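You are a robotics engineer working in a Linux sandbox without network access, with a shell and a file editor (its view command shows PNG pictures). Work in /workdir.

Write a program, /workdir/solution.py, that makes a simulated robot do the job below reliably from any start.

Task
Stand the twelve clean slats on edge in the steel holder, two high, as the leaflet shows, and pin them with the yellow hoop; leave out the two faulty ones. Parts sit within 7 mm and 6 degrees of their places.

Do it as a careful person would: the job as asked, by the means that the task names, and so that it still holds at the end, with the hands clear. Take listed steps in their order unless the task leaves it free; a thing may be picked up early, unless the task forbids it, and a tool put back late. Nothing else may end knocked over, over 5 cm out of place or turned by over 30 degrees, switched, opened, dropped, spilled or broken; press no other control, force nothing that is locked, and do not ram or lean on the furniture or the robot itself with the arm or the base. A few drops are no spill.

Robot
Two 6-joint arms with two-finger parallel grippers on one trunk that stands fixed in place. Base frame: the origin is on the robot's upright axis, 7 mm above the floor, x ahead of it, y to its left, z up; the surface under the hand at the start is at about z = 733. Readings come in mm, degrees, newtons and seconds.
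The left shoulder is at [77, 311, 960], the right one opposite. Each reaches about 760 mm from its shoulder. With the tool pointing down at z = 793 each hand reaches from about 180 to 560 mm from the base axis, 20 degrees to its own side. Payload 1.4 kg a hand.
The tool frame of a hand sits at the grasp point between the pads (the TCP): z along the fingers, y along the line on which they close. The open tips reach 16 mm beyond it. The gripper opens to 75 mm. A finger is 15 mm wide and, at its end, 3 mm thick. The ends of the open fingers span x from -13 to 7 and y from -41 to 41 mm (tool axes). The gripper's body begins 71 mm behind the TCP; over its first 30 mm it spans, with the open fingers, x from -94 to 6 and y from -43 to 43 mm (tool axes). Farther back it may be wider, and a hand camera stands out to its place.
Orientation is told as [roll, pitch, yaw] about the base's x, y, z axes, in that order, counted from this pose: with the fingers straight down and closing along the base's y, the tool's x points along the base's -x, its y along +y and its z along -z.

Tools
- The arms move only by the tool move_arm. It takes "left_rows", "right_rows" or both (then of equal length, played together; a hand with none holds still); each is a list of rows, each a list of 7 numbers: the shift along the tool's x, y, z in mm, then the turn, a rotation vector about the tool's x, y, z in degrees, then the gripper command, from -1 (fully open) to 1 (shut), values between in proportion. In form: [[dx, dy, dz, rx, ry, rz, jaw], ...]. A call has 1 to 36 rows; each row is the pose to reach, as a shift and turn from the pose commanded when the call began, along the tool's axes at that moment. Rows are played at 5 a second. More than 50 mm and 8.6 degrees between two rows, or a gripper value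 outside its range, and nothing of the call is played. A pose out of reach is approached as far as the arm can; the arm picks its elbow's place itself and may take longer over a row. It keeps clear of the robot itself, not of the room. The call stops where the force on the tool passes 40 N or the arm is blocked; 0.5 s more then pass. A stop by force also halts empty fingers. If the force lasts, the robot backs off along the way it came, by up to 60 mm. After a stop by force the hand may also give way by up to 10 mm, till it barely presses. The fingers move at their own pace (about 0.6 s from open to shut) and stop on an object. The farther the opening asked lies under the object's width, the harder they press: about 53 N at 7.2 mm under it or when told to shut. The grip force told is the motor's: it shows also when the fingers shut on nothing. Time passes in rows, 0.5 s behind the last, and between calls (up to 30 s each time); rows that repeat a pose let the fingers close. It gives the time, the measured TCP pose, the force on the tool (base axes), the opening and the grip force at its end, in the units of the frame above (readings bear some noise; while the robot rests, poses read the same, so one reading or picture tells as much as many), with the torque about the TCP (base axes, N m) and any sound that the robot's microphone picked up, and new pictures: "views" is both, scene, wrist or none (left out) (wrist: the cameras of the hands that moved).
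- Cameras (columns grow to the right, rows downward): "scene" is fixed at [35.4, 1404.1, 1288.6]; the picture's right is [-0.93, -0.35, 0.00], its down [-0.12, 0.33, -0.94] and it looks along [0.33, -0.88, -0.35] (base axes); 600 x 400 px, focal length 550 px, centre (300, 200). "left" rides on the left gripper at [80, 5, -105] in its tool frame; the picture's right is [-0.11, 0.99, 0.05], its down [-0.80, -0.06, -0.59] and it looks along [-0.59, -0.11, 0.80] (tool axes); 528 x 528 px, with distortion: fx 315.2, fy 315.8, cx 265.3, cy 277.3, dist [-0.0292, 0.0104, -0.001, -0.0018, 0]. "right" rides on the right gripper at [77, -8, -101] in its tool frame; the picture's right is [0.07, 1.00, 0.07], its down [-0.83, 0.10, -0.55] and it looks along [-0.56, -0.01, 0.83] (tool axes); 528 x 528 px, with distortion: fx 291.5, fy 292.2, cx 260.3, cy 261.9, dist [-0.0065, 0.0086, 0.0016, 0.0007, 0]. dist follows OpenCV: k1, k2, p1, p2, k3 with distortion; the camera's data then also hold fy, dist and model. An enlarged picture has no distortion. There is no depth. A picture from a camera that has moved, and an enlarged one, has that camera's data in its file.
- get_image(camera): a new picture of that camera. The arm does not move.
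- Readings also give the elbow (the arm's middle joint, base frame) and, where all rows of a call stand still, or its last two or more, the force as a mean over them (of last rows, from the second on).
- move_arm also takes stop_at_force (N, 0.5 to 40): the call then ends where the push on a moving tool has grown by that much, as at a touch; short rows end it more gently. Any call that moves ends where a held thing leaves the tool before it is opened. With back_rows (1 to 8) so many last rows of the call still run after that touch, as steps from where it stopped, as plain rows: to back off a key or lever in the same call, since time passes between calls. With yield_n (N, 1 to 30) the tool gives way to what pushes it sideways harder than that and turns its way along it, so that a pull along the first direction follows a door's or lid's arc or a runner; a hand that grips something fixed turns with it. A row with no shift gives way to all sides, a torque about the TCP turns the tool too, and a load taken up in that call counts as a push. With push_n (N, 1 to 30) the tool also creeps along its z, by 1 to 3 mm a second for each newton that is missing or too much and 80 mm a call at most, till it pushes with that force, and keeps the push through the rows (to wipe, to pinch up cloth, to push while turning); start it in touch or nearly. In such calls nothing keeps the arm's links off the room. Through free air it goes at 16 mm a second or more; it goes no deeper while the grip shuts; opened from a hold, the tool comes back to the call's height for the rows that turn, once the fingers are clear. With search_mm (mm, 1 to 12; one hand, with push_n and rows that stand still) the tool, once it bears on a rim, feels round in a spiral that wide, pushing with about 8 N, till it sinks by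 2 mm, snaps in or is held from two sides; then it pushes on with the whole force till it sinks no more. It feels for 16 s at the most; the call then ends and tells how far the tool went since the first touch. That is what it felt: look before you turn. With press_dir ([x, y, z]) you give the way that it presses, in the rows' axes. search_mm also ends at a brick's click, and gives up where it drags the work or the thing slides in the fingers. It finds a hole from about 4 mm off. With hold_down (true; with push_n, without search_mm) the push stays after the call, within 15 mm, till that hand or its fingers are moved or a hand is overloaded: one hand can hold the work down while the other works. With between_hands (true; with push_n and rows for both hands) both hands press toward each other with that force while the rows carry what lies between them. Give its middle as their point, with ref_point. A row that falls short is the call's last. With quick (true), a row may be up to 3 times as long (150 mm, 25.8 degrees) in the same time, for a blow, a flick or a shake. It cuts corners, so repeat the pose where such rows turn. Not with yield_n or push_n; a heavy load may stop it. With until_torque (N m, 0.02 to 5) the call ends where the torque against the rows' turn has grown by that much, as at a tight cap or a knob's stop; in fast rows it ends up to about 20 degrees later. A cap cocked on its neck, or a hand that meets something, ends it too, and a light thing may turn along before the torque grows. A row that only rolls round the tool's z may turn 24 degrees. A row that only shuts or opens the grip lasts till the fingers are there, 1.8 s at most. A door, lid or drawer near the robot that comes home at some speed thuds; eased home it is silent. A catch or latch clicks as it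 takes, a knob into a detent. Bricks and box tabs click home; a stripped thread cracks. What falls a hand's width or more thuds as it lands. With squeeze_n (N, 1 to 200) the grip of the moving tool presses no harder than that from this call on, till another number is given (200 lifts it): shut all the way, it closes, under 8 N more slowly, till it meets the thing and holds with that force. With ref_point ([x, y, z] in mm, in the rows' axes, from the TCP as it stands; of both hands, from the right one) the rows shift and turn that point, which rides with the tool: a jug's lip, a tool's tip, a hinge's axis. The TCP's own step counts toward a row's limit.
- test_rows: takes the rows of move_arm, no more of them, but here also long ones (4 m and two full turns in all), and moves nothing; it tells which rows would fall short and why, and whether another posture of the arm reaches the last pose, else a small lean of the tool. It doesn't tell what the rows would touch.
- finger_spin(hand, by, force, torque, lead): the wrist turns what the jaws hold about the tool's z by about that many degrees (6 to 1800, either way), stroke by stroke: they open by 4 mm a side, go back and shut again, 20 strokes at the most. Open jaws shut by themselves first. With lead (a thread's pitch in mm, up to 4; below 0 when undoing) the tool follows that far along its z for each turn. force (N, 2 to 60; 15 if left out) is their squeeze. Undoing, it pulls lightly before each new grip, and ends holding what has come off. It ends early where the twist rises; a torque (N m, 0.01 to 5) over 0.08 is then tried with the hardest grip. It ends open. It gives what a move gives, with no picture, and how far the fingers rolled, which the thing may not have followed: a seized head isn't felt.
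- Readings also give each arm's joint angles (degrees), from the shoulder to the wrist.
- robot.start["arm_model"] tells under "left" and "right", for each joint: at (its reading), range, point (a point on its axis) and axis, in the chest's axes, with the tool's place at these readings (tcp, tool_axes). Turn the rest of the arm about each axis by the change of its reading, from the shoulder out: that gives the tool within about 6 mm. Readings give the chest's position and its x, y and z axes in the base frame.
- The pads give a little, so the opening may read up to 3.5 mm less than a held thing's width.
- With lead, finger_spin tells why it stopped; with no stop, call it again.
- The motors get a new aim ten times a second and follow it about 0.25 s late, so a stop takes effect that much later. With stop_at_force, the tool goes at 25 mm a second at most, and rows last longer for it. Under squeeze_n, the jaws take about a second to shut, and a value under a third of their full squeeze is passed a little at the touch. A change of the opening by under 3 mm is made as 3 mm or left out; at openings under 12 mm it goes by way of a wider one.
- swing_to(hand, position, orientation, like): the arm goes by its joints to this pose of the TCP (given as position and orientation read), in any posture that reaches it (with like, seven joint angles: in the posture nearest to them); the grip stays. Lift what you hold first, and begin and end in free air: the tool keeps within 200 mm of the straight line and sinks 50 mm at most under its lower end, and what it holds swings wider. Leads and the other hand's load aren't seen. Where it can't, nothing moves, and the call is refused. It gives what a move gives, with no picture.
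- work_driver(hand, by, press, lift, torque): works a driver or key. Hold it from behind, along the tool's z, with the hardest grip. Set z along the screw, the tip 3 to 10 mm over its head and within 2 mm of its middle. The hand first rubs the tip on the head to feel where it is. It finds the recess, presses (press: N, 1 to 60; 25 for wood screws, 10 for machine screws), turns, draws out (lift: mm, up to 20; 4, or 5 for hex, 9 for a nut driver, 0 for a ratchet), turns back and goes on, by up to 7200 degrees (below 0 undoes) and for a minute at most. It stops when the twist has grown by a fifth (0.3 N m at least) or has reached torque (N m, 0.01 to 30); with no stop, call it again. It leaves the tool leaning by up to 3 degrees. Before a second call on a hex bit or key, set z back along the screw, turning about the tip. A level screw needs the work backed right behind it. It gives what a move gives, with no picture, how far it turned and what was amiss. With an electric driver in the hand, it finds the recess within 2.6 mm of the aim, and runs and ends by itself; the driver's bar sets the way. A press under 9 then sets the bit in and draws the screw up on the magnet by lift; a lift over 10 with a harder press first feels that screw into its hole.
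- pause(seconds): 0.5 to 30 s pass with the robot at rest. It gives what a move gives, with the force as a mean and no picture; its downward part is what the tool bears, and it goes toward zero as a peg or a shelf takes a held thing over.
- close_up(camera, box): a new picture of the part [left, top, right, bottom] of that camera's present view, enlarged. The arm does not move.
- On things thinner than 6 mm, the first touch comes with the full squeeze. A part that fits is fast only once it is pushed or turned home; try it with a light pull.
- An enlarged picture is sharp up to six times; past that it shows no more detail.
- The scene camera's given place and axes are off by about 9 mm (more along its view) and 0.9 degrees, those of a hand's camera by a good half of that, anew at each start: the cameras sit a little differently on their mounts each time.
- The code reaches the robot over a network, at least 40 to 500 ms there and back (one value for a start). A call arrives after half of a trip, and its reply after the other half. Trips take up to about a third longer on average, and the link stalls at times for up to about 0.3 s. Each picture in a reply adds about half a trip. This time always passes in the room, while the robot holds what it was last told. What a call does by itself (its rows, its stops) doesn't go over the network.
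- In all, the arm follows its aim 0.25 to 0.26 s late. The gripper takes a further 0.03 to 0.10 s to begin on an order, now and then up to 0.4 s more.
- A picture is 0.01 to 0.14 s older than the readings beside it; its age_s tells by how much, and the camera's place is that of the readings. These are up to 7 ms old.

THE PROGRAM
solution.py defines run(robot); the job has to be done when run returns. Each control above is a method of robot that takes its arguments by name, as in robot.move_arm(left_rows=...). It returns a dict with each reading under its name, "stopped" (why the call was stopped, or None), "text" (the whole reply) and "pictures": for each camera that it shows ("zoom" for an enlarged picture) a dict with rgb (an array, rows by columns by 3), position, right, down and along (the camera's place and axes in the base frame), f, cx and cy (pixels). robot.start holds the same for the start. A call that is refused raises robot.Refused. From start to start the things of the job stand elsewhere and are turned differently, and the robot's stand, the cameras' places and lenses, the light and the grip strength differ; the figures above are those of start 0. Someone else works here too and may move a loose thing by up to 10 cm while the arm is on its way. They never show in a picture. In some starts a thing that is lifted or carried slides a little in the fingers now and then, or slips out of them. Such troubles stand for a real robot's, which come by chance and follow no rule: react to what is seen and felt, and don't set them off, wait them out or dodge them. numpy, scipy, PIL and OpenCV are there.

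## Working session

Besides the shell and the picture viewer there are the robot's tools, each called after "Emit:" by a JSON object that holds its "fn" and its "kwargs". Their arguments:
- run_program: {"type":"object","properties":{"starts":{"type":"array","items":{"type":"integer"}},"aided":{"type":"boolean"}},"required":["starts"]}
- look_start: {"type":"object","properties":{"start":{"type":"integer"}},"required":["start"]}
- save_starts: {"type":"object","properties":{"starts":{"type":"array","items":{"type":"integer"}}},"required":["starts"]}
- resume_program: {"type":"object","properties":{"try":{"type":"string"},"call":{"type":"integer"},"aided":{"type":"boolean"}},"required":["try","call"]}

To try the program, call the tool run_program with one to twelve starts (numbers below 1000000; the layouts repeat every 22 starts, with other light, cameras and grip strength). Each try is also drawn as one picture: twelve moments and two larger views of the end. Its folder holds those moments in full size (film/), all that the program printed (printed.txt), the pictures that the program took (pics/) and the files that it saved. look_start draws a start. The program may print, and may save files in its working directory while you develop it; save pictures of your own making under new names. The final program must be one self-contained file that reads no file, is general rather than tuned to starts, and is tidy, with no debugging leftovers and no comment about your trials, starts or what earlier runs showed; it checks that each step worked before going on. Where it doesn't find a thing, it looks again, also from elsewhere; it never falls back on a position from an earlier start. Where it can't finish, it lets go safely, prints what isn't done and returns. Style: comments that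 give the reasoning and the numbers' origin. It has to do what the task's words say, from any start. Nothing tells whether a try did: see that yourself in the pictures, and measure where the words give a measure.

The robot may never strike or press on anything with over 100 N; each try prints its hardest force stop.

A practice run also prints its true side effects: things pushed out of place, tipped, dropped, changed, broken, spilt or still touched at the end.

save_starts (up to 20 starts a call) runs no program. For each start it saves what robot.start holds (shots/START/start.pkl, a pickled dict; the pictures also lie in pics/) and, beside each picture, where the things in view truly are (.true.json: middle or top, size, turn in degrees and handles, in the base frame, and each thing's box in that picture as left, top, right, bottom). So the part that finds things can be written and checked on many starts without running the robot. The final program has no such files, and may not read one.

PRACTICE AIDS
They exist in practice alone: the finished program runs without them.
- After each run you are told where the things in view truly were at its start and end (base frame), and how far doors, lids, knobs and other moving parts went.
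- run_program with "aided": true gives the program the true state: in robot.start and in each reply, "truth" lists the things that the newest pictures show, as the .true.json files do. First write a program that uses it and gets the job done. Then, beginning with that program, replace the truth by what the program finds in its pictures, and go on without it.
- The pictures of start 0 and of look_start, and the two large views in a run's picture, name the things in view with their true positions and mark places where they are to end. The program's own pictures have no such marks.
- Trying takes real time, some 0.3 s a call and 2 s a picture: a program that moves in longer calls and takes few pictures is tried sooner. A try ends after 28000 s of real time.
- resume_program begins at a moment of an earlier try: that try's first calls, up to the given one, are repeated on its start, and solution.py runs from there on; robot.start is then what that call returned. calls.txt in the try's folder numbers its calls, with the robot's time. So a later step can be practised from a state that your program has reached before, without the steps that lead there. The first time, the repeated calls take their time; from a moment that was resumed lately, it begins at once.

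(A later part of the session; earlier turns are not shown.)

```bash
ERROR_SIZES = np.r_[spread(0.7 * DEG, 2.5), spread((12, 3, 4), (0.3, 0.8, 0.3)), spread((4, 4, 10), 0.5)]
NUDGE_SIZE = spread(0.35, 0.06)             # what that model misses in one view
ON_BENCH = spread((30, 30, 0.01), (0.01, 0.01, 15))     # how a thing on a level top can move


class Scene:
    """What is known of the bench. Its frame is the base frame, levelled to the bench's top."""

    def __init__(self):
        self.bench_z = 740.0                # a first guess only: the task gives about 733 +- 10
        self.scale = 1.0
        self.loose = []                     # slats on the bench, the faulty ones too
        self.stack = []                     # slats in the holder, in the leaflet's order
        self.holder = self.hoop = None
        self.block = []

    def fixtures(self):
        return self.block + [box for thing in (self.holder, self.hoop) if thing for box in thing.boxes()]

    def find_slats(self, views, reaches=(8, 5, 3, 2), sure=0.6):
        """Add the slats that the views show flat on the bench and that aren't known yet."""
        screens = self.fixtures() + [box for slat in self.stack for box in slat.boxes()]
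        tried = []
        for top in slat_candidates(views, self.bench_z + THICK * self.scale, WIDTH * self.scale,
                                   LENGTH * self.scale, screens):
            slat = Slat(top @ shift(z=-THICK / 2 * self.scale), self.scale)
            if overlap(slat, self.loose) > 0.15 or overlap(slat, tried) > 0.8:
                continue
            tried.append(Slat(slat.pose, self.scale))
            if not sure or agreement(fit(slat, views, ON_BENCH, reaches, screens), 25) > sure:
                if overlap(slat, self.loose) <= 0.15:
                    self.loose.append(slat)

    def align(self, view, degrees):
        """Turn a new view, by up to `degrees`, so that the known slats fall on those in it."""
        angles = np.linspace(-degrees, degrees, 15) * DEG
        nudges = np.stack(grid([0], [0], [0], angles, angles, angles[[3, 7, 11]]), -1)
        back = view.pose @ inv(view.pose @ to_pose(nudges))
        score = sum(contrast(Edges(view, slat), back @ slat.pose, 5) for slat in self.loose)
        view.nudge = nudges[np.argmax(score * (1 - 0.1 * (norm(nudges, axis=1) / angles[-1]) ** 2))]
        view.locate()
        for reach in (12, 8, 5, 3):
            found = [Edges(view, slat).find(reach) for slat in self.loose]
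            for _ in range(3):
                points, misfit, gradient = map(np.concatenate, zip(*[edges.misfit() for edges in found]))
                weight = np.concatenate([edges.found for edges in found]) / (1 + (5 * misfit / reach) ** 2)
                rows, prior = -step_gradient(view.pose, points, gradient), spread(2 * degrees, degrees / 2) ** -2
                view.nudge = view.nudge - np.linalg.solve(np.diag(prior) + rows.T @ (rows * weight[:, None]),
                                                          prior * view.nudge + rows.T @ (weight * misfit))
                view.locate()

    def adjust(self, arms, views, reaches):
        """Fit all unknowns to all edges at once: both arms' errors, the bench's height, the scale,
        each thing's place and each view's nudge. The links' lengths give the unit of length."""
        things = self.loose + ([self.holder] if self.holder else [])
        sizes = np.r_[ERROR_SIZES, ERROR_SIZES, 15, 0.06, np.tile([100, 100, 1], len(things)),
                      np.tile(NUDGE_SIZE, len(views))]
        first_thing, first_view = 38, 38 + 3 * len(things)
        for reach in reaches:
            found = [(v, t, Edges(view, thing, [] if thing is self.holder else self.fixtures()).find(reach))
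                     for v, view in enumerate(views) for t, thing in enumerate(things)]
            found = [(v, t, edges) for v, t, edges in found if edges.found.sum() > 0.4 * max(len(edges.found), 10)]
            for _ in range(2):
                now = np.r_[arms[0].errors.ravel(), arms[1].errors.ravel(), self.bench_z - 740, self.scale - 1,
                            np.zeros(3 * len(things)), np.concatenate([view.nudge for view in views])]
                weights, pull = np.diag(sizes ** -2), now / sizes ** 2
                for v, t, edges in found:
                    view, thing = edges.view, edges.thing
                    points, misfit, gradient = edges.misfit()
                    by_camera = -step_gradient(view.pose, points, gradient)
                    rows = np.c_[-step_gradient(np.eye(4), points, gradient) @ joint_steps(view.frames, 0).T,
                                 -step_gradient(view.arm.base, points, gradient), by_camera, gradient[:, Z],
                                 ((points - [*thing.middle[:2], self.bench_z]) * gradient).sum(1) / self.scale,
                                 step_gradient(thing.pose, points, gradient)[:, [0, 1, 5]], by_camera]
                    index = np.r_[18 * arms.index(view.arm) + np.arange(18), 36, 37,
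                                  first_thing + 3 * t + np.arange(3), first_view + 6 * v + np.arange(6)]
                    weight = edges.found / 0.5 ** 2 / (1 + (5 * misfit / reach) ** 2)
                    weights[np.ix_(index, index)] += rows.T @ (rows * weight[:, None])
                    pull[index] += rows.T @ (weight * misfit)
                change = -np.linalg.solve(weights, pull)
                for arm, part in zip(arms, change[:36].reshape(2, 3, 6)):
                    arm.errors = arm.errors + part
                self.bench_z += change[36]
                self.scale += change[37]
                for thing, (x, y, angle) in zip(things, change[first_thing:first_view].reshape(-1, 3)):
                    thing.pose, thing.scale = thing.pose @ shift(x, y) @ turn(Z, angle), self.scale
                    thing.pose[Z, 3] = self.bench_z + (0 if thing is self.holder else THICK / 2 * self.scale)
                for view, part in zip(views, change[first_view:].reshape(-1, 6)):
                    view.nudge = view.nudge + part
                    view.locate()

    def find_hoop(self, views):
        """Try the upright hoop everywhere in the middle of the bench against the yellow in the views."""
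        x, y, angle = grid(np.arange(280, 640, 8), np.arange(-250, 450, 8), np.arange(-30, 31, 10) * DEG)
        poses = shift(x, y, self.bench_z + PARKED_Z * self.scale) @ turn(Z, angle)
        points = apply(poses, Hoop.spine[Hoop.spine[:, 0, Z] > -110, 0][::3] * self.scale)
        score = 0.0
        for view in views:
            yellow = np.float32(view.rgb @ YELLOW > 12 + 0.2 * view.rgb[..., 1])
            pixels = view.project(points)[0]
            score = score + (view.sample(pixels, cv2.GaussianBlur(yellow, (0, 0), 5)) * view.sees(pixels)).sum(1)
        hoop = Hoop(poses[np.argmax(score)], self.scale)
        if agreement(fit(hoop, views, ON_BENCH, screens=placed(hoop.pose, [BLOCK_BOX], self.scale)), 40) > 0.35:
            self.hoop, self.block = hoop, placed(hoop.pose, [BLOCK_BOX], self.scale)

    def find_holder(self, views):
        """Look on the bearers' level for two dark spots in grey, as far apart as the hoop's legs."""
        plan = Plan(views, self.bench_z + BEARER_Z * self.scale, 1.5, (220, -350), (720, 350))
        total, count = 0.0, 0.0
        for rgb, seen in plan.layers:
            grey = cv2.GaussianBlur(rgb.mean(-1), (0, 0), 1.3)
            round_it = cv2.morphologyEx(grey, cv2.MORPH_CLOSE, np.ones((1, 15)))
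            round_it = np.minimum(round_it, cv2.morphologyEx(grey, cv2.MORPH_CLOSE, np.ones((15, 1))))
            near = cv2.blur(rgb, (11, 11))
            seen = ndimage.binary_erosion(seen, iterations=5)
            total = total + seen * (near[..., 0] < 1.25 * near[..., 2]) * (round_it - grey) / (round_it + 10)
            count = count + seen
        score = np.float32(total / (count + 1))
        rows, columns = np.nonzero((score > 0.08) & (score == cv2.dilate(score, np.ones((9, 9)))))
        spots = [(score[r, c], plan.low + plan.cell * np.array([c, r])) for r, c in zip(rows, columns)]
        pairs = [(min(a, b), *(near + far) / 2, np.arctan2(*(far - near)[::-1]))
                 for a, near in spots for b, far in spots
                 if abs(norm(far - near) - 2 * LEG_X * self.scale) < 6 and unit(far - near)[X] > 0.7]
        for _, x, y, angle in sorted(pairs, reverse=True)[:3]:
            holder = Holder(shift(x, y, self.bench_z) @ turn(Z, angle), self.scale)
            if agreement(fit(holder, views, ON_BENCH, (4, 3, 2)), 40) > 0.5:
                self.holder = holder
                return


E
cat > build.sh <<'E'
#!/bin/bash
# usage: build.sh [extra dev files]
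cd /workdir; cat src/[a-y]_*.py "$@" > solution.py; cat src/[a-y]_*.py > dev/sol.py; python3 -m py_compile solution.py
E
chmod +x build.sh; ./build.sh
cat > dev/design.py <<'E'
# choose survey views by predicted TCP covariance
from sol import *
import pickle
from lay import layout
rng=np.random.default_rng(0);np.set_printoptions(precision=2,suppress=True,linewidth=200)
cases=[]
for s,h in((0,'right'),(6,'left'),(6,'right'),(13,'left'),(4,'right'),(2,'left')):
    st=pickle.load(open(f'../shots/{s}/start.pkl','rb'));H,k,sl=layout(s)
    cases.append((Arm(h,st),st['pictures'][h],[Slat(shift(*t['centre'])@turn(Z,t['yaw']*DEG),k) for t in sl]))
a0=cases[1][0]
C=[]
while len(C)<500:
    c=np.array([rng.integers(22,56)*10,rng.integers(-5,56)*10,rng.integers(98,110)*10,rng.integers(-9,10)*5,rng.integers(-8,6)*5,rng.integers(-20,21)*5])
    T=tool_pose(c[:3],c[3:])
    if a0.solve(T)[1]<9 or apply(T,(85,0,-121))[2]<1000:continue
    e=apply(T,(80,0,-105));d=T[:3,:3]@[-.3,0,.95];P=e+d*(745-e[2])/d[2]
    if 380<P[0]<650 and -250<P[1]<560 and d[2]<-.6:C.append(c)
first=[np.array(c) for c in[(350,350,1040,0,-15,0),(440,350,1020,0,-20,0)]]
C=first+C
def mir(c,arm):return tool_pose(c[:3]*[1,arm.side,1],c[3:]*[arm.side,1,arm.side])
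def sg(pose,p):return np.c_[step_gradient(pose,np.tile(p,(3,1)),np.eye(3)).T,np.r_[np.zeros((3,3)),pose[:3,:3].T]].T
I=np.zeros((len(cases),len(C),19,19));W=[]
for ci,(arm,pic,sl) in enumerate(cases):
    v=View(arm,pic)
    for i,c in enumerate(C):
        v.angles=arm.solve(mir(c,arm))[0];v.locate();Hh=np.zeros((25,25))
        for s in sl:
            if unit(v.eye-s.middle)[2]<.45:continue
            p,m,g=Edges(v,s).misfit()
            bc=-step_gradient(v.pose,p,g)
            J=np.c_[-step_gradient(np.eye(4),p,g)@joint_steps(v.frames,0).T,-step_gradient(arm.base,p,g),bc,((p-[450,0,740])*g).sum(1),bc];Hh+=J.T@J/.7**2
        Hh[19:,19:]+=np.diag(NUDGE_SIZE**-2)
        I[ci,i]=Hh[:19,:19]-Hh[:19,19:]@np.linalg.solve(Hh[19:,19:],Hh[19:,:19])
    w=0
    for c in[(440,0,820,0,-25,0),(440,0,820,0,-25,0),(430,200,755,0,-10,0),(480,580,755,0,-10,0),(350,0,950,-45,-20,0),(450,-50,900,-40,-20,0)]:
        fr=chain(arm.base,arm.solve(mir(np.array(c),arm))[0]);p=fr[-1][:3,3]
        J=np.c_[joint_steps(fr,p).T[:3],sg(arm.base,p)[:3],np.zeros((3,7))];w=w+J.T@J/6
    W.append(w)
W=np.array(W);P0=np.diag(np.r_[ERROR_SIZES,.06]**-2)
def cost(sel):return np.einsum('cnij,cji->cn',inv(P0+I[:,sel].sum(1)[:,None]+I),W)
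sel=[0,1]
for n in range(12):
    c=cost(sel);m=c.mean(0);m[sel]=9e9;j=m.argmin();sel.append(j);print(len(sel),np.sqrt(c[:,j]))
for it in range(2):
  for n in range(2,len(sel)):
    o=sel[:n]+sel[n+1:];c=cost(o);m=c.mean(0);m[o]=9e9;sel[n]=m.argmin()
print(np.sqrt(c[:,sel[-1]]))
Q={j:a0.solve(mir(C[j],a0))[0] for j in sel};o=[0,1]
while len(o)<len(sel):o.append(min([j for j in sel if j not in o],key=lambda j:norm(Q[j]-Q[o[-1]])))
for j in o:
    T=mir(C[j],a0);e=apply(T,(80,0,-105));d=T[:3,:3]@[-.3,0,.95]
    print(tuple(C[j].tolist()),(Q[j]/DEG).round(),(e+d*(745-e[2])/d[2]).round())
E
cd dev; export OMP_NUM_THREADS=1 OPENBLAS_NUM_THREADS=1; time python3 design.py
```

```text
3 [4.43 4.41 4.55 4.51 4.63 4.41]
4 [2.31 2.32 2.27 2.4  2.44 2.28]
5 [1.55 1.52 1.46 1.54 1.57 1.52]
6 [1.28 1.28 1.24 1.28 1.26 1.25]
7 [1.06 1.08 1.1  1.11 1.07 1.06]
8 [0.97 1.   0.97 0.99 0.97 0.96]
9 [0.89 0.92 0.89 0.91 0.89 0.89]
10 [0.81 0.84 0.81 0.85 0.81 0.81]
11 [0.76 0.79 0.77 0.8  0.77 0.77]
12 [0.73 0.75 0.74 0.76 0.73 0.73]
13 [0.7  0.72 0.72 0.73 0.71 0.7 ]
14 [0.68 0.7  0.69 0.71 0.69 0.68]
[0.67 0.69 0.7  0.69 0.67 0.67]
(350, 350, 1040, 0, -15, 0) [10.  2. -2. 75. -3.  9.] [485. 350. 745.]
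(440, 350, 1020, 0, -20, 0) [  8.  17. -14.  67.  -3.   7.] [595. 350. 745.]
(400, -50, 1020, 0, -25, -65) [-45.  43. -53.  77.  -8.  19.] [ 481. -224.  745.]
(440, 110, 980, 45, 25, -70) [-46.  38. -18.  69.  50.  35.] [643. 233. 745.]
(250, -50, 980, -5, -30, 0) [-67.  16.  -2.  59.  25. -61.] [441. -76. 745.]
(380, 300, 980, 15, -25, 45) [ -9.  13.   1.  74.  29. -56.] [439. 465. 745.]
(370, -50, 1000, -30, 25, 35) [-33.  25.  -7.  49. -32. -81.] [ 401. -211.  745.]
(340, 40, 980, -45, 25, 55) [ -27.   -9.   46.    7.  -23. -102.] [ 504. -132.  745.]
(240, 300, 1010, -40, 0, 90) [ 31. -55.  49.  60. -19. -65.] [462. 362. 745.]
(270, 450, 990, -40, 20, 70) [ 63.  11.  15.  78. -42. -10.] [449. 350. 745.]
(440, 500, 980, 5, -15, -55) [ 28.  31. -26.  78. -14.  81.] [514. 433. 745.]
(480, 410, 980, 10, -25, -80) [ 19.  29. -23.  76. -26.  95.] [556. 264. 745.]
(260, 260, 1050, 30, -20, -95) [-12. -40.  30.  67. -14.  74.] [447.  44. 745.]
(400, 380, 980, 45, 25, -70) [-10.  -7.  43.  18.  38.  83.] [603. 503. 745.]
real	0m13.245s
user	0m12.751s
sys	0m0.160s
```

```bash
cd /workdir && cat build.sh && ls -la . src dev runs && wc src/*
```

```text
#!/bin/bash
# usage: build.sh [extra dev files]
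cd /workdir; cat src/[a-y]_*.py "$@" > solution.py; cat src/[a-y]_*.py > dev/sol.py; python3 -m py_compile solution.py
.:
total 392
drwxr-xr-x  9 agent agent   4096 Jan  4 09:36 .
drwxr-xr-x 22 root  root    4096 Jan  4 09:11 ..
drwxr-xr-x  2 agent agent   4096 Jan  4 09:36 __pycache__
-rwxr-xr-x  1 agent agent    167 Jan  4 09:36 build.sh
drwxr-xr-x  2 agent agent   4096 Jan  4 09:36 dev
-rw-r--r--  1 agent agent 277131 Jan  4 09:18 lay.png
-rw-r--r--  1 agent agent   1329 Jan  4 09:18 lay.py
-rw-r--r--  1 agent agent  25318 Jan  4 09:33 m.png
drwxr-xr-x  2 agent agent   4096 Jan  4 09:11 pics
drwxr-xr-x 12 agent agent   4096 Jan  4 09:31 runs
drwxr-xr-x 28 agent agent   4096 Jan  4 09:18 shots
-rw-r--r--  1 agent agent  43495 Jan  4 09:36 solution.py
drwxr-xr-x  2 agent agent   4096 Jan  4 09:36 src
drwxr-xr-x  3 agent agent   4096 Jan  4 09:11 start0

dev:
total 198704
drwxr-xr-x 2 agent agent     4096 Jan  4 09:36 .
drwxr-xr-x 9 agent agent     4096 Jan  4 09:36 ..
-rw-r--r-- 1 agent agent 44134301 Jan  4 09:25 006_start0.pkl
-rw-r--r-- 1 agent agent 44134301 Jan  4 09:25 006_start21.pkl
-rw-r--r-- 1 agent agent 44134301 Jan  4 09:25 006_start3.pkl
-rw-r--r-- 1 agent agent 44134301 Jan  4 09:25 006_start4.pkl
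-rw-r--r-- 1 agent agent      932 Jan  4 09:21 a1.py
-rw-r--r-- 1 agent agent      389 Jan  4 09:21 a2.py
-rw-r--r-- 1 agent agent     4803 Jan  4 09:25 a3.py
-rw-r--r-- 1 agent agent     2497 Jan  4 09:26 a4.py
-rw-r--r-- 1 agent agent      836 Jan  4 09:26 a5.py
-rw-r--r-- 1 agent agent      869 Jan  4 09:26 a6.py
-rw-r--r-- 1 agent agent     1227 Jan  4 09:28 a7.py
-rw-r--r-- 1 agent agent      375 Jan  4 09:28 a8.py
-rw-r--r-- 1 agent agent     1449 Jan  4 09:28 a9.py
-rw-r--r-- 1 agent agent      786 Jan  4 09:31 b1.py
-rw-r--r-- 1 agent agent      804 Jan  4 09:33 b2.py
-rw-r--r-- 1 agent agent      641 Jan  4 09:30 cal0.py
-rw-r--r-- 1 agent agent     2881 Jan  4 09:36 design.py
-rw-r--r-- 1 agent agent     1166 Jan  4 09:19 e1.py
-rw-r--r-- 1 agent agent      782 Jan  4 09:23 e2.py
-rw-r--r-- 1 agent agent     1291 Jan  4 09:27 e3.py
-rw-r--r-- 1 agent agent     1350 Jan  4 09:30 e4.py
-rw-r--r-- 1 agent agent     1606 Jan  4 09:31 e5.py
-rw-r--r-- 1 agent agent     1071 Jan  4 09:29 f1.py
-rw-r--r-- 1 agent agent     4022 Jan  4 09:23 kin.py
-rw-r--r-- 1 agent agent      475 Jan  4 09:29 lay.py
-rw-r--r-- 1 agent agent      723 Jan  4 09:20 mont.py
-rw-r--r-- 1 agent agent 26781551 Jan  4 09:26 mounts.pkl
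-rw-r--r-- 1 agent agent    43495 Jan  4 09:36 sol.py
-rw-r--r-- 1 agent agent     1287 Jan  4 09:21 vis0.py

runs:
total 48
drwxr-xr-x 12 agent agent 4096 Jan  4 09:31 .
drwxr-xr-x  9 agent agent 4096 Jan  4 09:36 ..
drwxr-xr-x  3 agent agent 4096 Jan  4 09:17 002_start1
drwxr-xr-x  4 agent agent 4096 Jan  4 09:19 004_start0
drwxr-xr-x  4 agent agent 4096 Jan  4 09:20 005_start0
drwxr-xr-x  4 agent agent 4096 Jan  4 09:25 006_start0
drwxr-xr-x  4 agent agent 4096 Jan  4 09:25 006_start21
drwxr-xr-x  4 agent agent 4096 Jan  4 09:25 006_start3
drwxr-xr-x  4 agent agent 4096 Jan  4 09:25 006_start4
drwxr-xr-x  4 agent agent 4096 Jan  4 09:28 007_start0
drwxr-xr-x  4 agent agent 4096 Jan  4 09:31 008_start0
drwxr-xr-x  4 agent agent 4096 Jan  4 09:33 009_start0

src:
total 60
drwxr-xr-x 2 agent agent  4096 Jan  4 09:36 .
drwxr-xr-x 9 agent agent  4096 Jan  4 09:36 ..
-rw-r--r-- 1 agent agent  2450 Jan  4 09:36 a_base.py
-rw-r--r-- 1 agent agent 13087 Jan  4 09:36 b_arm.py
-rw-r--r-- 1 agent agent 19036 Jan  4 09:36 c_vision.py
-rw-r--r-- 1 agent agent  8922 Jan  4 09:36 d_survey.py
   77   339  2450 src/a_base.py
  263  1675 13087 src/b_arm.py
  365  2470 19036 src/c_vision.py
  135  1058  8922 src/d_survey.py
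  840  5542 43495 total
```

```bash
cd /workdir && cat src/a_base.py src/b_arm.py
```

```text
"""Stand twelve slats on edge in the steel holder, two high, and pin them with the hoop."""
import cv2
import numpy as np
from numpy.linalg import inv, norm
from scipy import ndimage
from scipy.spatial.transform import Rotation

DEG = np.pi / 180
X, Y, Z = 0, 1, 2


# ---------------------------------------------------------------------------
# Poses are 4 x 4 matrices in mm; most helpers also take stacks of them.
# ---------------------------------------------------------------------------

def shift(x=0.0, y=0.0, z=0.0):
    xyz = np.stack(np.broadcast_arrays(x, y, z), -1)
    pose = np.zeros(xyz.shape[:-1] + (4, 4)) + np.eye(4)
    pose[..., :3, 3] = xyz
    return pose


def turn(axis, angle):
    pose = np.zeros(np.shape(angle) + (4, 4)) + np.eye(4)
    i, j = (axis + 1) % 3, (axis + 2) % 3
    pose[..., i, i] = pose[..., j, j] = np.cos(angle)
    pose[..., j, i] = np.sin(angle)
    pose[..., i, j] = -np.sin(angle)
    return pose


def to_pose(step):
    """The pose of a step [dx, dy, dz, rotation vector]."""
    step = np.asarray(step, float)
    pose = shift(*step.T[:3])
    pose[..., :3, :3] = Rotation.from_rotvec(step[..., 3:]).as_matrix()
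    return pose


def to_step(pose):
    return np.concatenate([pose[..., :3, 3], Rotation.from_matrix(pose[..., :3, :3]).as_rotvec()], -1)


def apply(pose, points):
    """Points given in the frame `pose`, told in the frame that `pose` is given in."""
    points = np.asarray(points, float)
    if points.ndim == 1:
        return pose[..., :3, :3] @ points + pose[..., :3, 3]
    return points @ np.swapaxes(pose[..., :3, :3], -1, -2) + pose[..., None, :3, 3]


def unit(vectors):
    return vectors / (norm(vectors, axis=-1, keepdims=True) + 1e-12)


def grid(*axes):
    """All combinations of the given values, one flat array for each axis."""
    return [a.ravel() for a in np.meshgrid(*[np.asarray(a, float) for a in axes], indexing="ij")]


def spread(mm, degrees):
    """Six sizes for the parts of a step, from one or three of each kind."""
    return np.r_[np.ones(3) * mm, np.ones(3) * np.multiply(degrees, DEG)]


DOWN = np.diag([-1.0, 1.0, -1.0, 1.0])      # the tool at roll = pitch = yaw = 0


def tool_pose(position, orientation):
    roll, pitch, yaw = np.multiply(orientation, DEG)
    return shift(*position) @ turn(Z, yaw) @ turn(Y, pitch) @ turn(X, roll) @ DOWN


class Trouble(Exception):
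    """A step didn't work; the text says what was seen or felt."""


# ---------------------------------------------------------------------------
# The arms
# ---------------------------------------------------------------------------

# robot.start["arm_model"], turned back to "upper arm upright, the rest straight ahead":
# the step to each joint from the one before, and its axis.
LINKS = [((0, 0, 0), Z), ((20, 0, 41), Y), ((0, 0, 264), Y), ((245, 0, 60), Y), ((74, 0, 0), Z), ((0, 0, 0), X)]
WRIST_TO_TOOL = shift(166.3, 0, -44) @ turn(Y, 90 * DEG)
LIMITS = np.array([[-148, -88, -88, -88, -88, -118], [148, 118, 85, 88, 88, 118]]) * DEG

# How this type of arm yields, from comparing readings with camera poses. Gravity's torque is
# reckoned from rough link masses (link, kg, centre); only its shape matters.
MASSES = [(1, 1.3, (0, 0, 130)), (2, 1.0, (125, 0, 55)), (3, 0.45, (60, 0, 35)), (4, 0.4, (0, 0, 0)),
          (5, 0.7, (85, 0, 0))]
FLEX = np.array([0, 0.04, 0.04, 0.26, 0.44, 0]) * DEG               # bending for each N m
WEIGHT_PLAY = np.array([0, 0, 0, 0.16, 0.13, 0]) * DEG              # gear play that weight takes up
DRAG_PLAY = np.array([0.16, 0.04, 0.02, 0.02, 0.05, 0.05]) * DEG    # gear play that motion takes up
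FRICTION = np.array([0.22, 0.52, 0.48, 0.38, 0.33, 0.33]) * DEG     # a motor trails its aim by this
STIFFNESS = np.array([80, 80, 80, 20, 20, 20]) * 1e3                # of the motors, N mm / rad


def chain(base, q):
    """The frames of the six links and of the tool."""
    frames, pose = [], base
    for i, (step, axis) in enumerate(LINKS):
        pose = pose @ shift(*step) @ turn(axis, q[..., i])
        frames.append(pose)
    return frames + [pose @ WRIST_TO_TOOL]


def unchain(base, tool):
    """The joint angles (elbow up) of a tool pose, and whether the links span that far."""
    wrist = inv(base) @ tool @ inv(WRIST_TO_TOOL)
    x, y, z = np.moveaxis(wrist[..., :3, 3], -1, 0)
    q1 = np.arctan2(y, x)
    local = turn(Z, -q1) @ wrist
    dip = np.arctan2(-local[..., 2, 0], local[..., 0, 0])
    q5 = np.arcsin(np.clip(local[..., 1, 0], -1, 1))
    q6 = np.arctan2(-local[..., 1, 2], local[..., 1, 1])
    shoulder, upper, fore, hand = (LINKS[i][0] for i in (1, 2, 3, 4))
    out = np.hypot(x, y) - shoulder[X] - hand[X] * np.cos(dip)
    up = z - shoulder[Z] + hand[X] * np.sin(dip)
    a, b = norm(upper), norm(fore)
    cosine = (out ** 2 + up ** 2 - a * a - b * b) / (2 * a * b)
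    bend = np.arccos(np.clip(cosine, -1, 1))
    q2 = np.arctan2(out, up) - np.arctan2(b * np.sin(bend), a + b * np.cos(bend))
    q3 = bend - np.arctan2(fore[X], fore[Z])
    # Under 20 degrees of bend the elbow's angle swings wildly for a small shift of the tool.
    return np.stack([q1, q2, q3, dip - q2 - q3, q5, q6], -1), bend > 20 * DEG


def joint_steps(frames, point):
    """For each joint, how `point` shifts and the hand turns for a radian of it."""
    axes = np.array([frame[:3, axis] for frame, (_, axis) in zip(frames, LINKS)])
    origins = np.array([frame[:3, 3] for frame in frames[:6]])
    return np.c_[np.cross(axes, point - origins), axes]


class Arm:
    """One arm. `motors` are the angles as read, `q` the links' true angles."""

    def __init__(self, name, start):
        self.name = name
        self.side = 1 if name == "left" else -1
        self.told_base = shift(60, 300 * self.side, 919)
        self.errors = np.zeros((3, 6))      # of the joints' zeros, the arm's foot, the camera's mount
        self.lag = np.zeros(6)              # where the links stand in DRAG_PLAY
        self.heading = np.zeros(6)          # -1 to 1: the way each joint went last
        self.bias = np.zeros(6)             # the middle of each motor's dead band
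        self.jaw = -1.0
        self.held = None                    # the thing in the fingers,
        self.in_hand = None                 # and its pose in the tool's frame
        self.read(start)
        self.command = self.told_tool
        self.told_mount = inv(self.told_tool) @ camera_pose(start["pictures"][name])

    def read(self, reply):
        self.told_tool = tool_pose(reply[self.name + "_position"], reply[self.name + "_orientation"])
        self.motors = unchain(self.told_base, self.told_tool)[0]
        self.opening = reply[self.name + "_opening"]

    @property
    def base(self):
        return self.told_base @ to_pose(self.errors[1])

    @property
    def mount(self):
        return self.told_mount @ to_pose(self.errors[2])

    @property
    def q(self):
        q = self.motors + self.errors[0]
        return q + self.sag(q) + self.lag

    @property
    def tool(self):
        return self.tool_at(self.q)

    def tool_at(self, q):
        return chain(self.base, q)[-1]

    def sag(self, q):
        frames = chain(self.told_base, q)
        torque = np.zeros(q.shape)
        for link, mass, centre in MASSES:
            for j in range(1, link + 1):
                lever = apply(frames[link], centre) - frames[j][..., :3, 3]
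                moment = np.cross(lever, [0, 0, -9.81e-3 * mass])
                torque[..., j] += (moment * frames[j][..., :3, LINKS[j][1]]).sum(-1)
        return FLEX * torque + WEIGHT_PLAY * np.tanh(torque / 0.1)

    def solve(self, tool):
        """The angles for true tool poses, and the degrees left to the nearest joint limit."""
        q, spans = unchain(self.base, tool)
        motors = q - self.errors[0]
        room = np.minimum(motors - LIMITS[0], LIMITS[1] - motors).min(-1) / DEG
        return q, np.where(spans, room, -90.0)

    def aims(self, path, force):
        """The motors' aims that take the links along `path` and make the tips push with `force`.

        Each aim leads by the joint's friction and play in the way that the joint is going.
        """
        lead = np.zeros(path.shape)
        for i, step in enumerate(np.diff(path, axis=0, prepend=[self.q])):
            self.heading = np.clip(self.heading + step / (0.12 * DEG), -1, 1)
            self.lag = np.clip(self.lag - 2 * step, -DRAG_PLAY, DRAG_PLAY)
            lead[i] = self.bias + FRICTION * self.heading - self.lag
        if force is not None:
            frames = chain(self.base, path[-1])
            lead += joint_steps(frames, apply(frames[-1], (0, 0, 10)))[:, :3] @ force / STIFFNESS
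        low, high = LIMITS[0] + 0.5 * DEG, LIMITS[1] - 0.5 * DEG
        low[2] = -66 * DEG                  # ten degrees short of a straight elbow
        return np.clip(path - self.errors[0] - self.sag(path) + lead, low, high)


def pace(paths, mm, degrees):
    """Cut joint paths that run together into equal rows of at most `mm` and `degrees`."""
    fine = np.linspace(0, 1, 121)
    effort = np.full(len(fine) - 1, 1e-6)

    def at(path, where):
        return np.stack([np.interp(where, np.linspace(0, 1, len(path)), joint) for joint in path.T], -1)

    for arm, path in paths.items():
        tools = arm.tool_at(at(path, fine))
        steps = to_step(inv(tools[:-1]) @ tools[1:])
        effort = np.maximum(effort, norm(steps[:, :3], axis=1) / mm)
        effort = np.maximum(effort, norm(steps[:, 3:], axis=1) / (degrees * DEG))
    effort = np.r_[0, np.cumsum(effort)]
    marks = np.linspace(0, effort[-1], int(np.ceil(effort[-1])) + 1)
    if len(marks) > 3:                      # ease in and out with half rows
        marks = np.r_[0, (marks[1:] + marks[:-1]) / 2, marks[-1]]
    return {arm: at(path, np.interp(marks[1:], effort, fine)) for arm, path in paths.items()}


class Rig:
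    """The robot, with moves told as true joint angles or tool poses."""

    def __init__(self, robot):
        self.robot = robot
        self.reply = robot.start
        self.arms = self.left, self.right = Arm("left", robot.start), Arm("right", robot.start)

    def other(self, arm):
        return self.right if arm is self.left else self.left

    def call(self, tool, **arguments):
        self.reply = getattr(self.robot, tool)(**arguments)
        for arm in self.arms:
            arm.read(self.reply)
        return self.reply

    def anchor(self, arm):
        """Rows count from the commanded pose, which isn't told; swing_to sets it outright."""
        position, orientation, angles = (list(self.reply[f"{arm.name}_{what}"])
                                         for what in ("position", "orientation", "joint angles"))
        arm.command = tool_pose(position, orientation)
        try:
            self.call("swing_to", hand=arm.name, position=position, orientation=orientation, like=angles)
        except self.robot.Refused:
            pass                            # the reading is then the best guess, a few mm off

    def follow(self, paths, mm=36.0, force=None, touching=False):
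        """Play joint paths from where the arms stand, `mm` to a row (the limits are 50 mm and
        8.6 degrees; the rest is left for the aims' lead)."""
        paths = pace({arm: np.vstack([arm.q, path]) for arm, path in paths.items()}, mm, min(5.5, mm / 2))
        before = {arm: arm.motors for arm in paths}
        aims = {arm: arm.aims(path, force) for arm, path in paths.items()}
        self.play({arm: chain(arm.told_base, aim)[-1] for arm, aim in aims.items()})
        if force is None and not touching:
            for arm, aim in aims.items():
                # A joint that has moved freely rests at the edge of its dead band.
                moved = (arm.motors - before[arm]) * arm.heading > 0.25 * DEG
                middle = aim[-1] - arm.motors - FRICTION * arm.heading
                arm.bias = np.clip(arm.bias + np.where(moved, 0.6, 0.35) * (middle - arm.bias), -1.5 * DEG, 1.5 * DEG)

    def play(self, commands):
        """Send commanded tool poses as rows, halving any that are too long."""
        commands = {arm: np.concatenate([[arm.command], poses]) for arm, poses in commands.items()}
        while True:
            steps = {arm: to_step(inv(poses[:-1]) @ poses[1:]) for arm, poses in commands.items()}
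            long = np.nonzero(np.any([(norm(s[:, :3], axis=1) > 49) | (norm(s[:, 3:], axis=1) > 8.4 * DEG)
                                      for s in steps.values()], 0))[0]
            if not len(long):
                break
            commands = {arm: np.insert(poses, long + 1, poses[long] @ to_pose(steps[arm][long] / 2), 0)
                        for arm, poses in commands.items()}
        for first in range(1, max(map(len, commands.values())), 36):
            rows = {}
            for arm, poses in commands.items():
                part = poses[first:first + 36]
                rows[arm.name + "_rows"] = [[*step.tolist(), float(arm.jaw)]
                                            for step in to_step(inv(arm.command) @ part) / spread(1, 1)]
                arm.command = part[-1]
            reply = self.call("move_arm", **rows)
            short = "approached as far as" in reply["text"]
            if reply["stopped"] or short:
                for arm in commands:
                    self.anchor(arm)
                raise Trouble(f"a move ended early: {reply['stopped'] or 'out of reach'}")

    def line(self, arm, tool, mm=20.0, **how):
        """Take the tool straight to a pose."""
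        start = arm.tool
        path, room = arm.solve(start @ to_pose(np.linspace(0, 1, 9)[1:, None] * to_step(inv(start) @ tool)))
        if -90 < room[-1] < -2 or norm(arm.tool_at(path[-1])[:3, 3] - tool[:3, 3]) > 3:
            raise Trouble(f"the {arm.name} hand can't reach {tool[:3, 3].round()}")
        self.follow({arm: path}, mm, **how)

    def settle(self, arm, tool, within=1.5, axes=np.eye(4), tries=6):
        """Correct till the TCP is `within` mm (one value or three, along `axes`) of a pose."""
        for attempt in range(tries + 1):
            miss = axes[:3, :3].T @ (arm.tool[:3, 3] - tool[:3, 3])
            tilt = norm(to_step(inv(tool) @ arm.tool)[3:])
            if (abs(miss) < within).all() and tilt < 0.8 * DEG:
                return True
            if attempt < tries:
                self.line(arm, tool)
        return False

    def set_jaw(self, arm, opening):
        arm.jaw = np.clip(1 - opening / 37.5, -1, 1)

    def grip(self, arm, opening):
        """Move only the fingers. Three rows cover the half second that they may take to begin."""
        self.set_jaw(arm, opening)
        self.play({arm: np.array([arm.command] * 3)})

    def look(self, arm, around=None):
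        """A picture from the hand's camera, enlarged to the points `around` if there are any."""
        if around is None:
            return View(arm, self.robot.get_image(camera=arm.name)["pictures"][arm.name])
        lens = self.robot.start["pictures"][arm.name]
        local = apply(inv(arm.tool @ arm.mount), around)
        pixels = lens["f"] * local[:, :2] / local[:, 2:] + [lens["cx"], lens["cy"]]
        size = min(lens["rgb"].shape[:2])
        half = np.clip(np.ptp(pixels, axis=0).max() / 2 + 12, size / 10, size / 2)
        middle = np.clip((pixels.min(0) + pixels.max(0)) / 2, half, size - half)
        box = [int(v) for v in (*(middle - half), *(middle + half))]
        return View(arm, self.robot.close_up(camera=arm.name, box=box)["pictures"]["zoom"])
```

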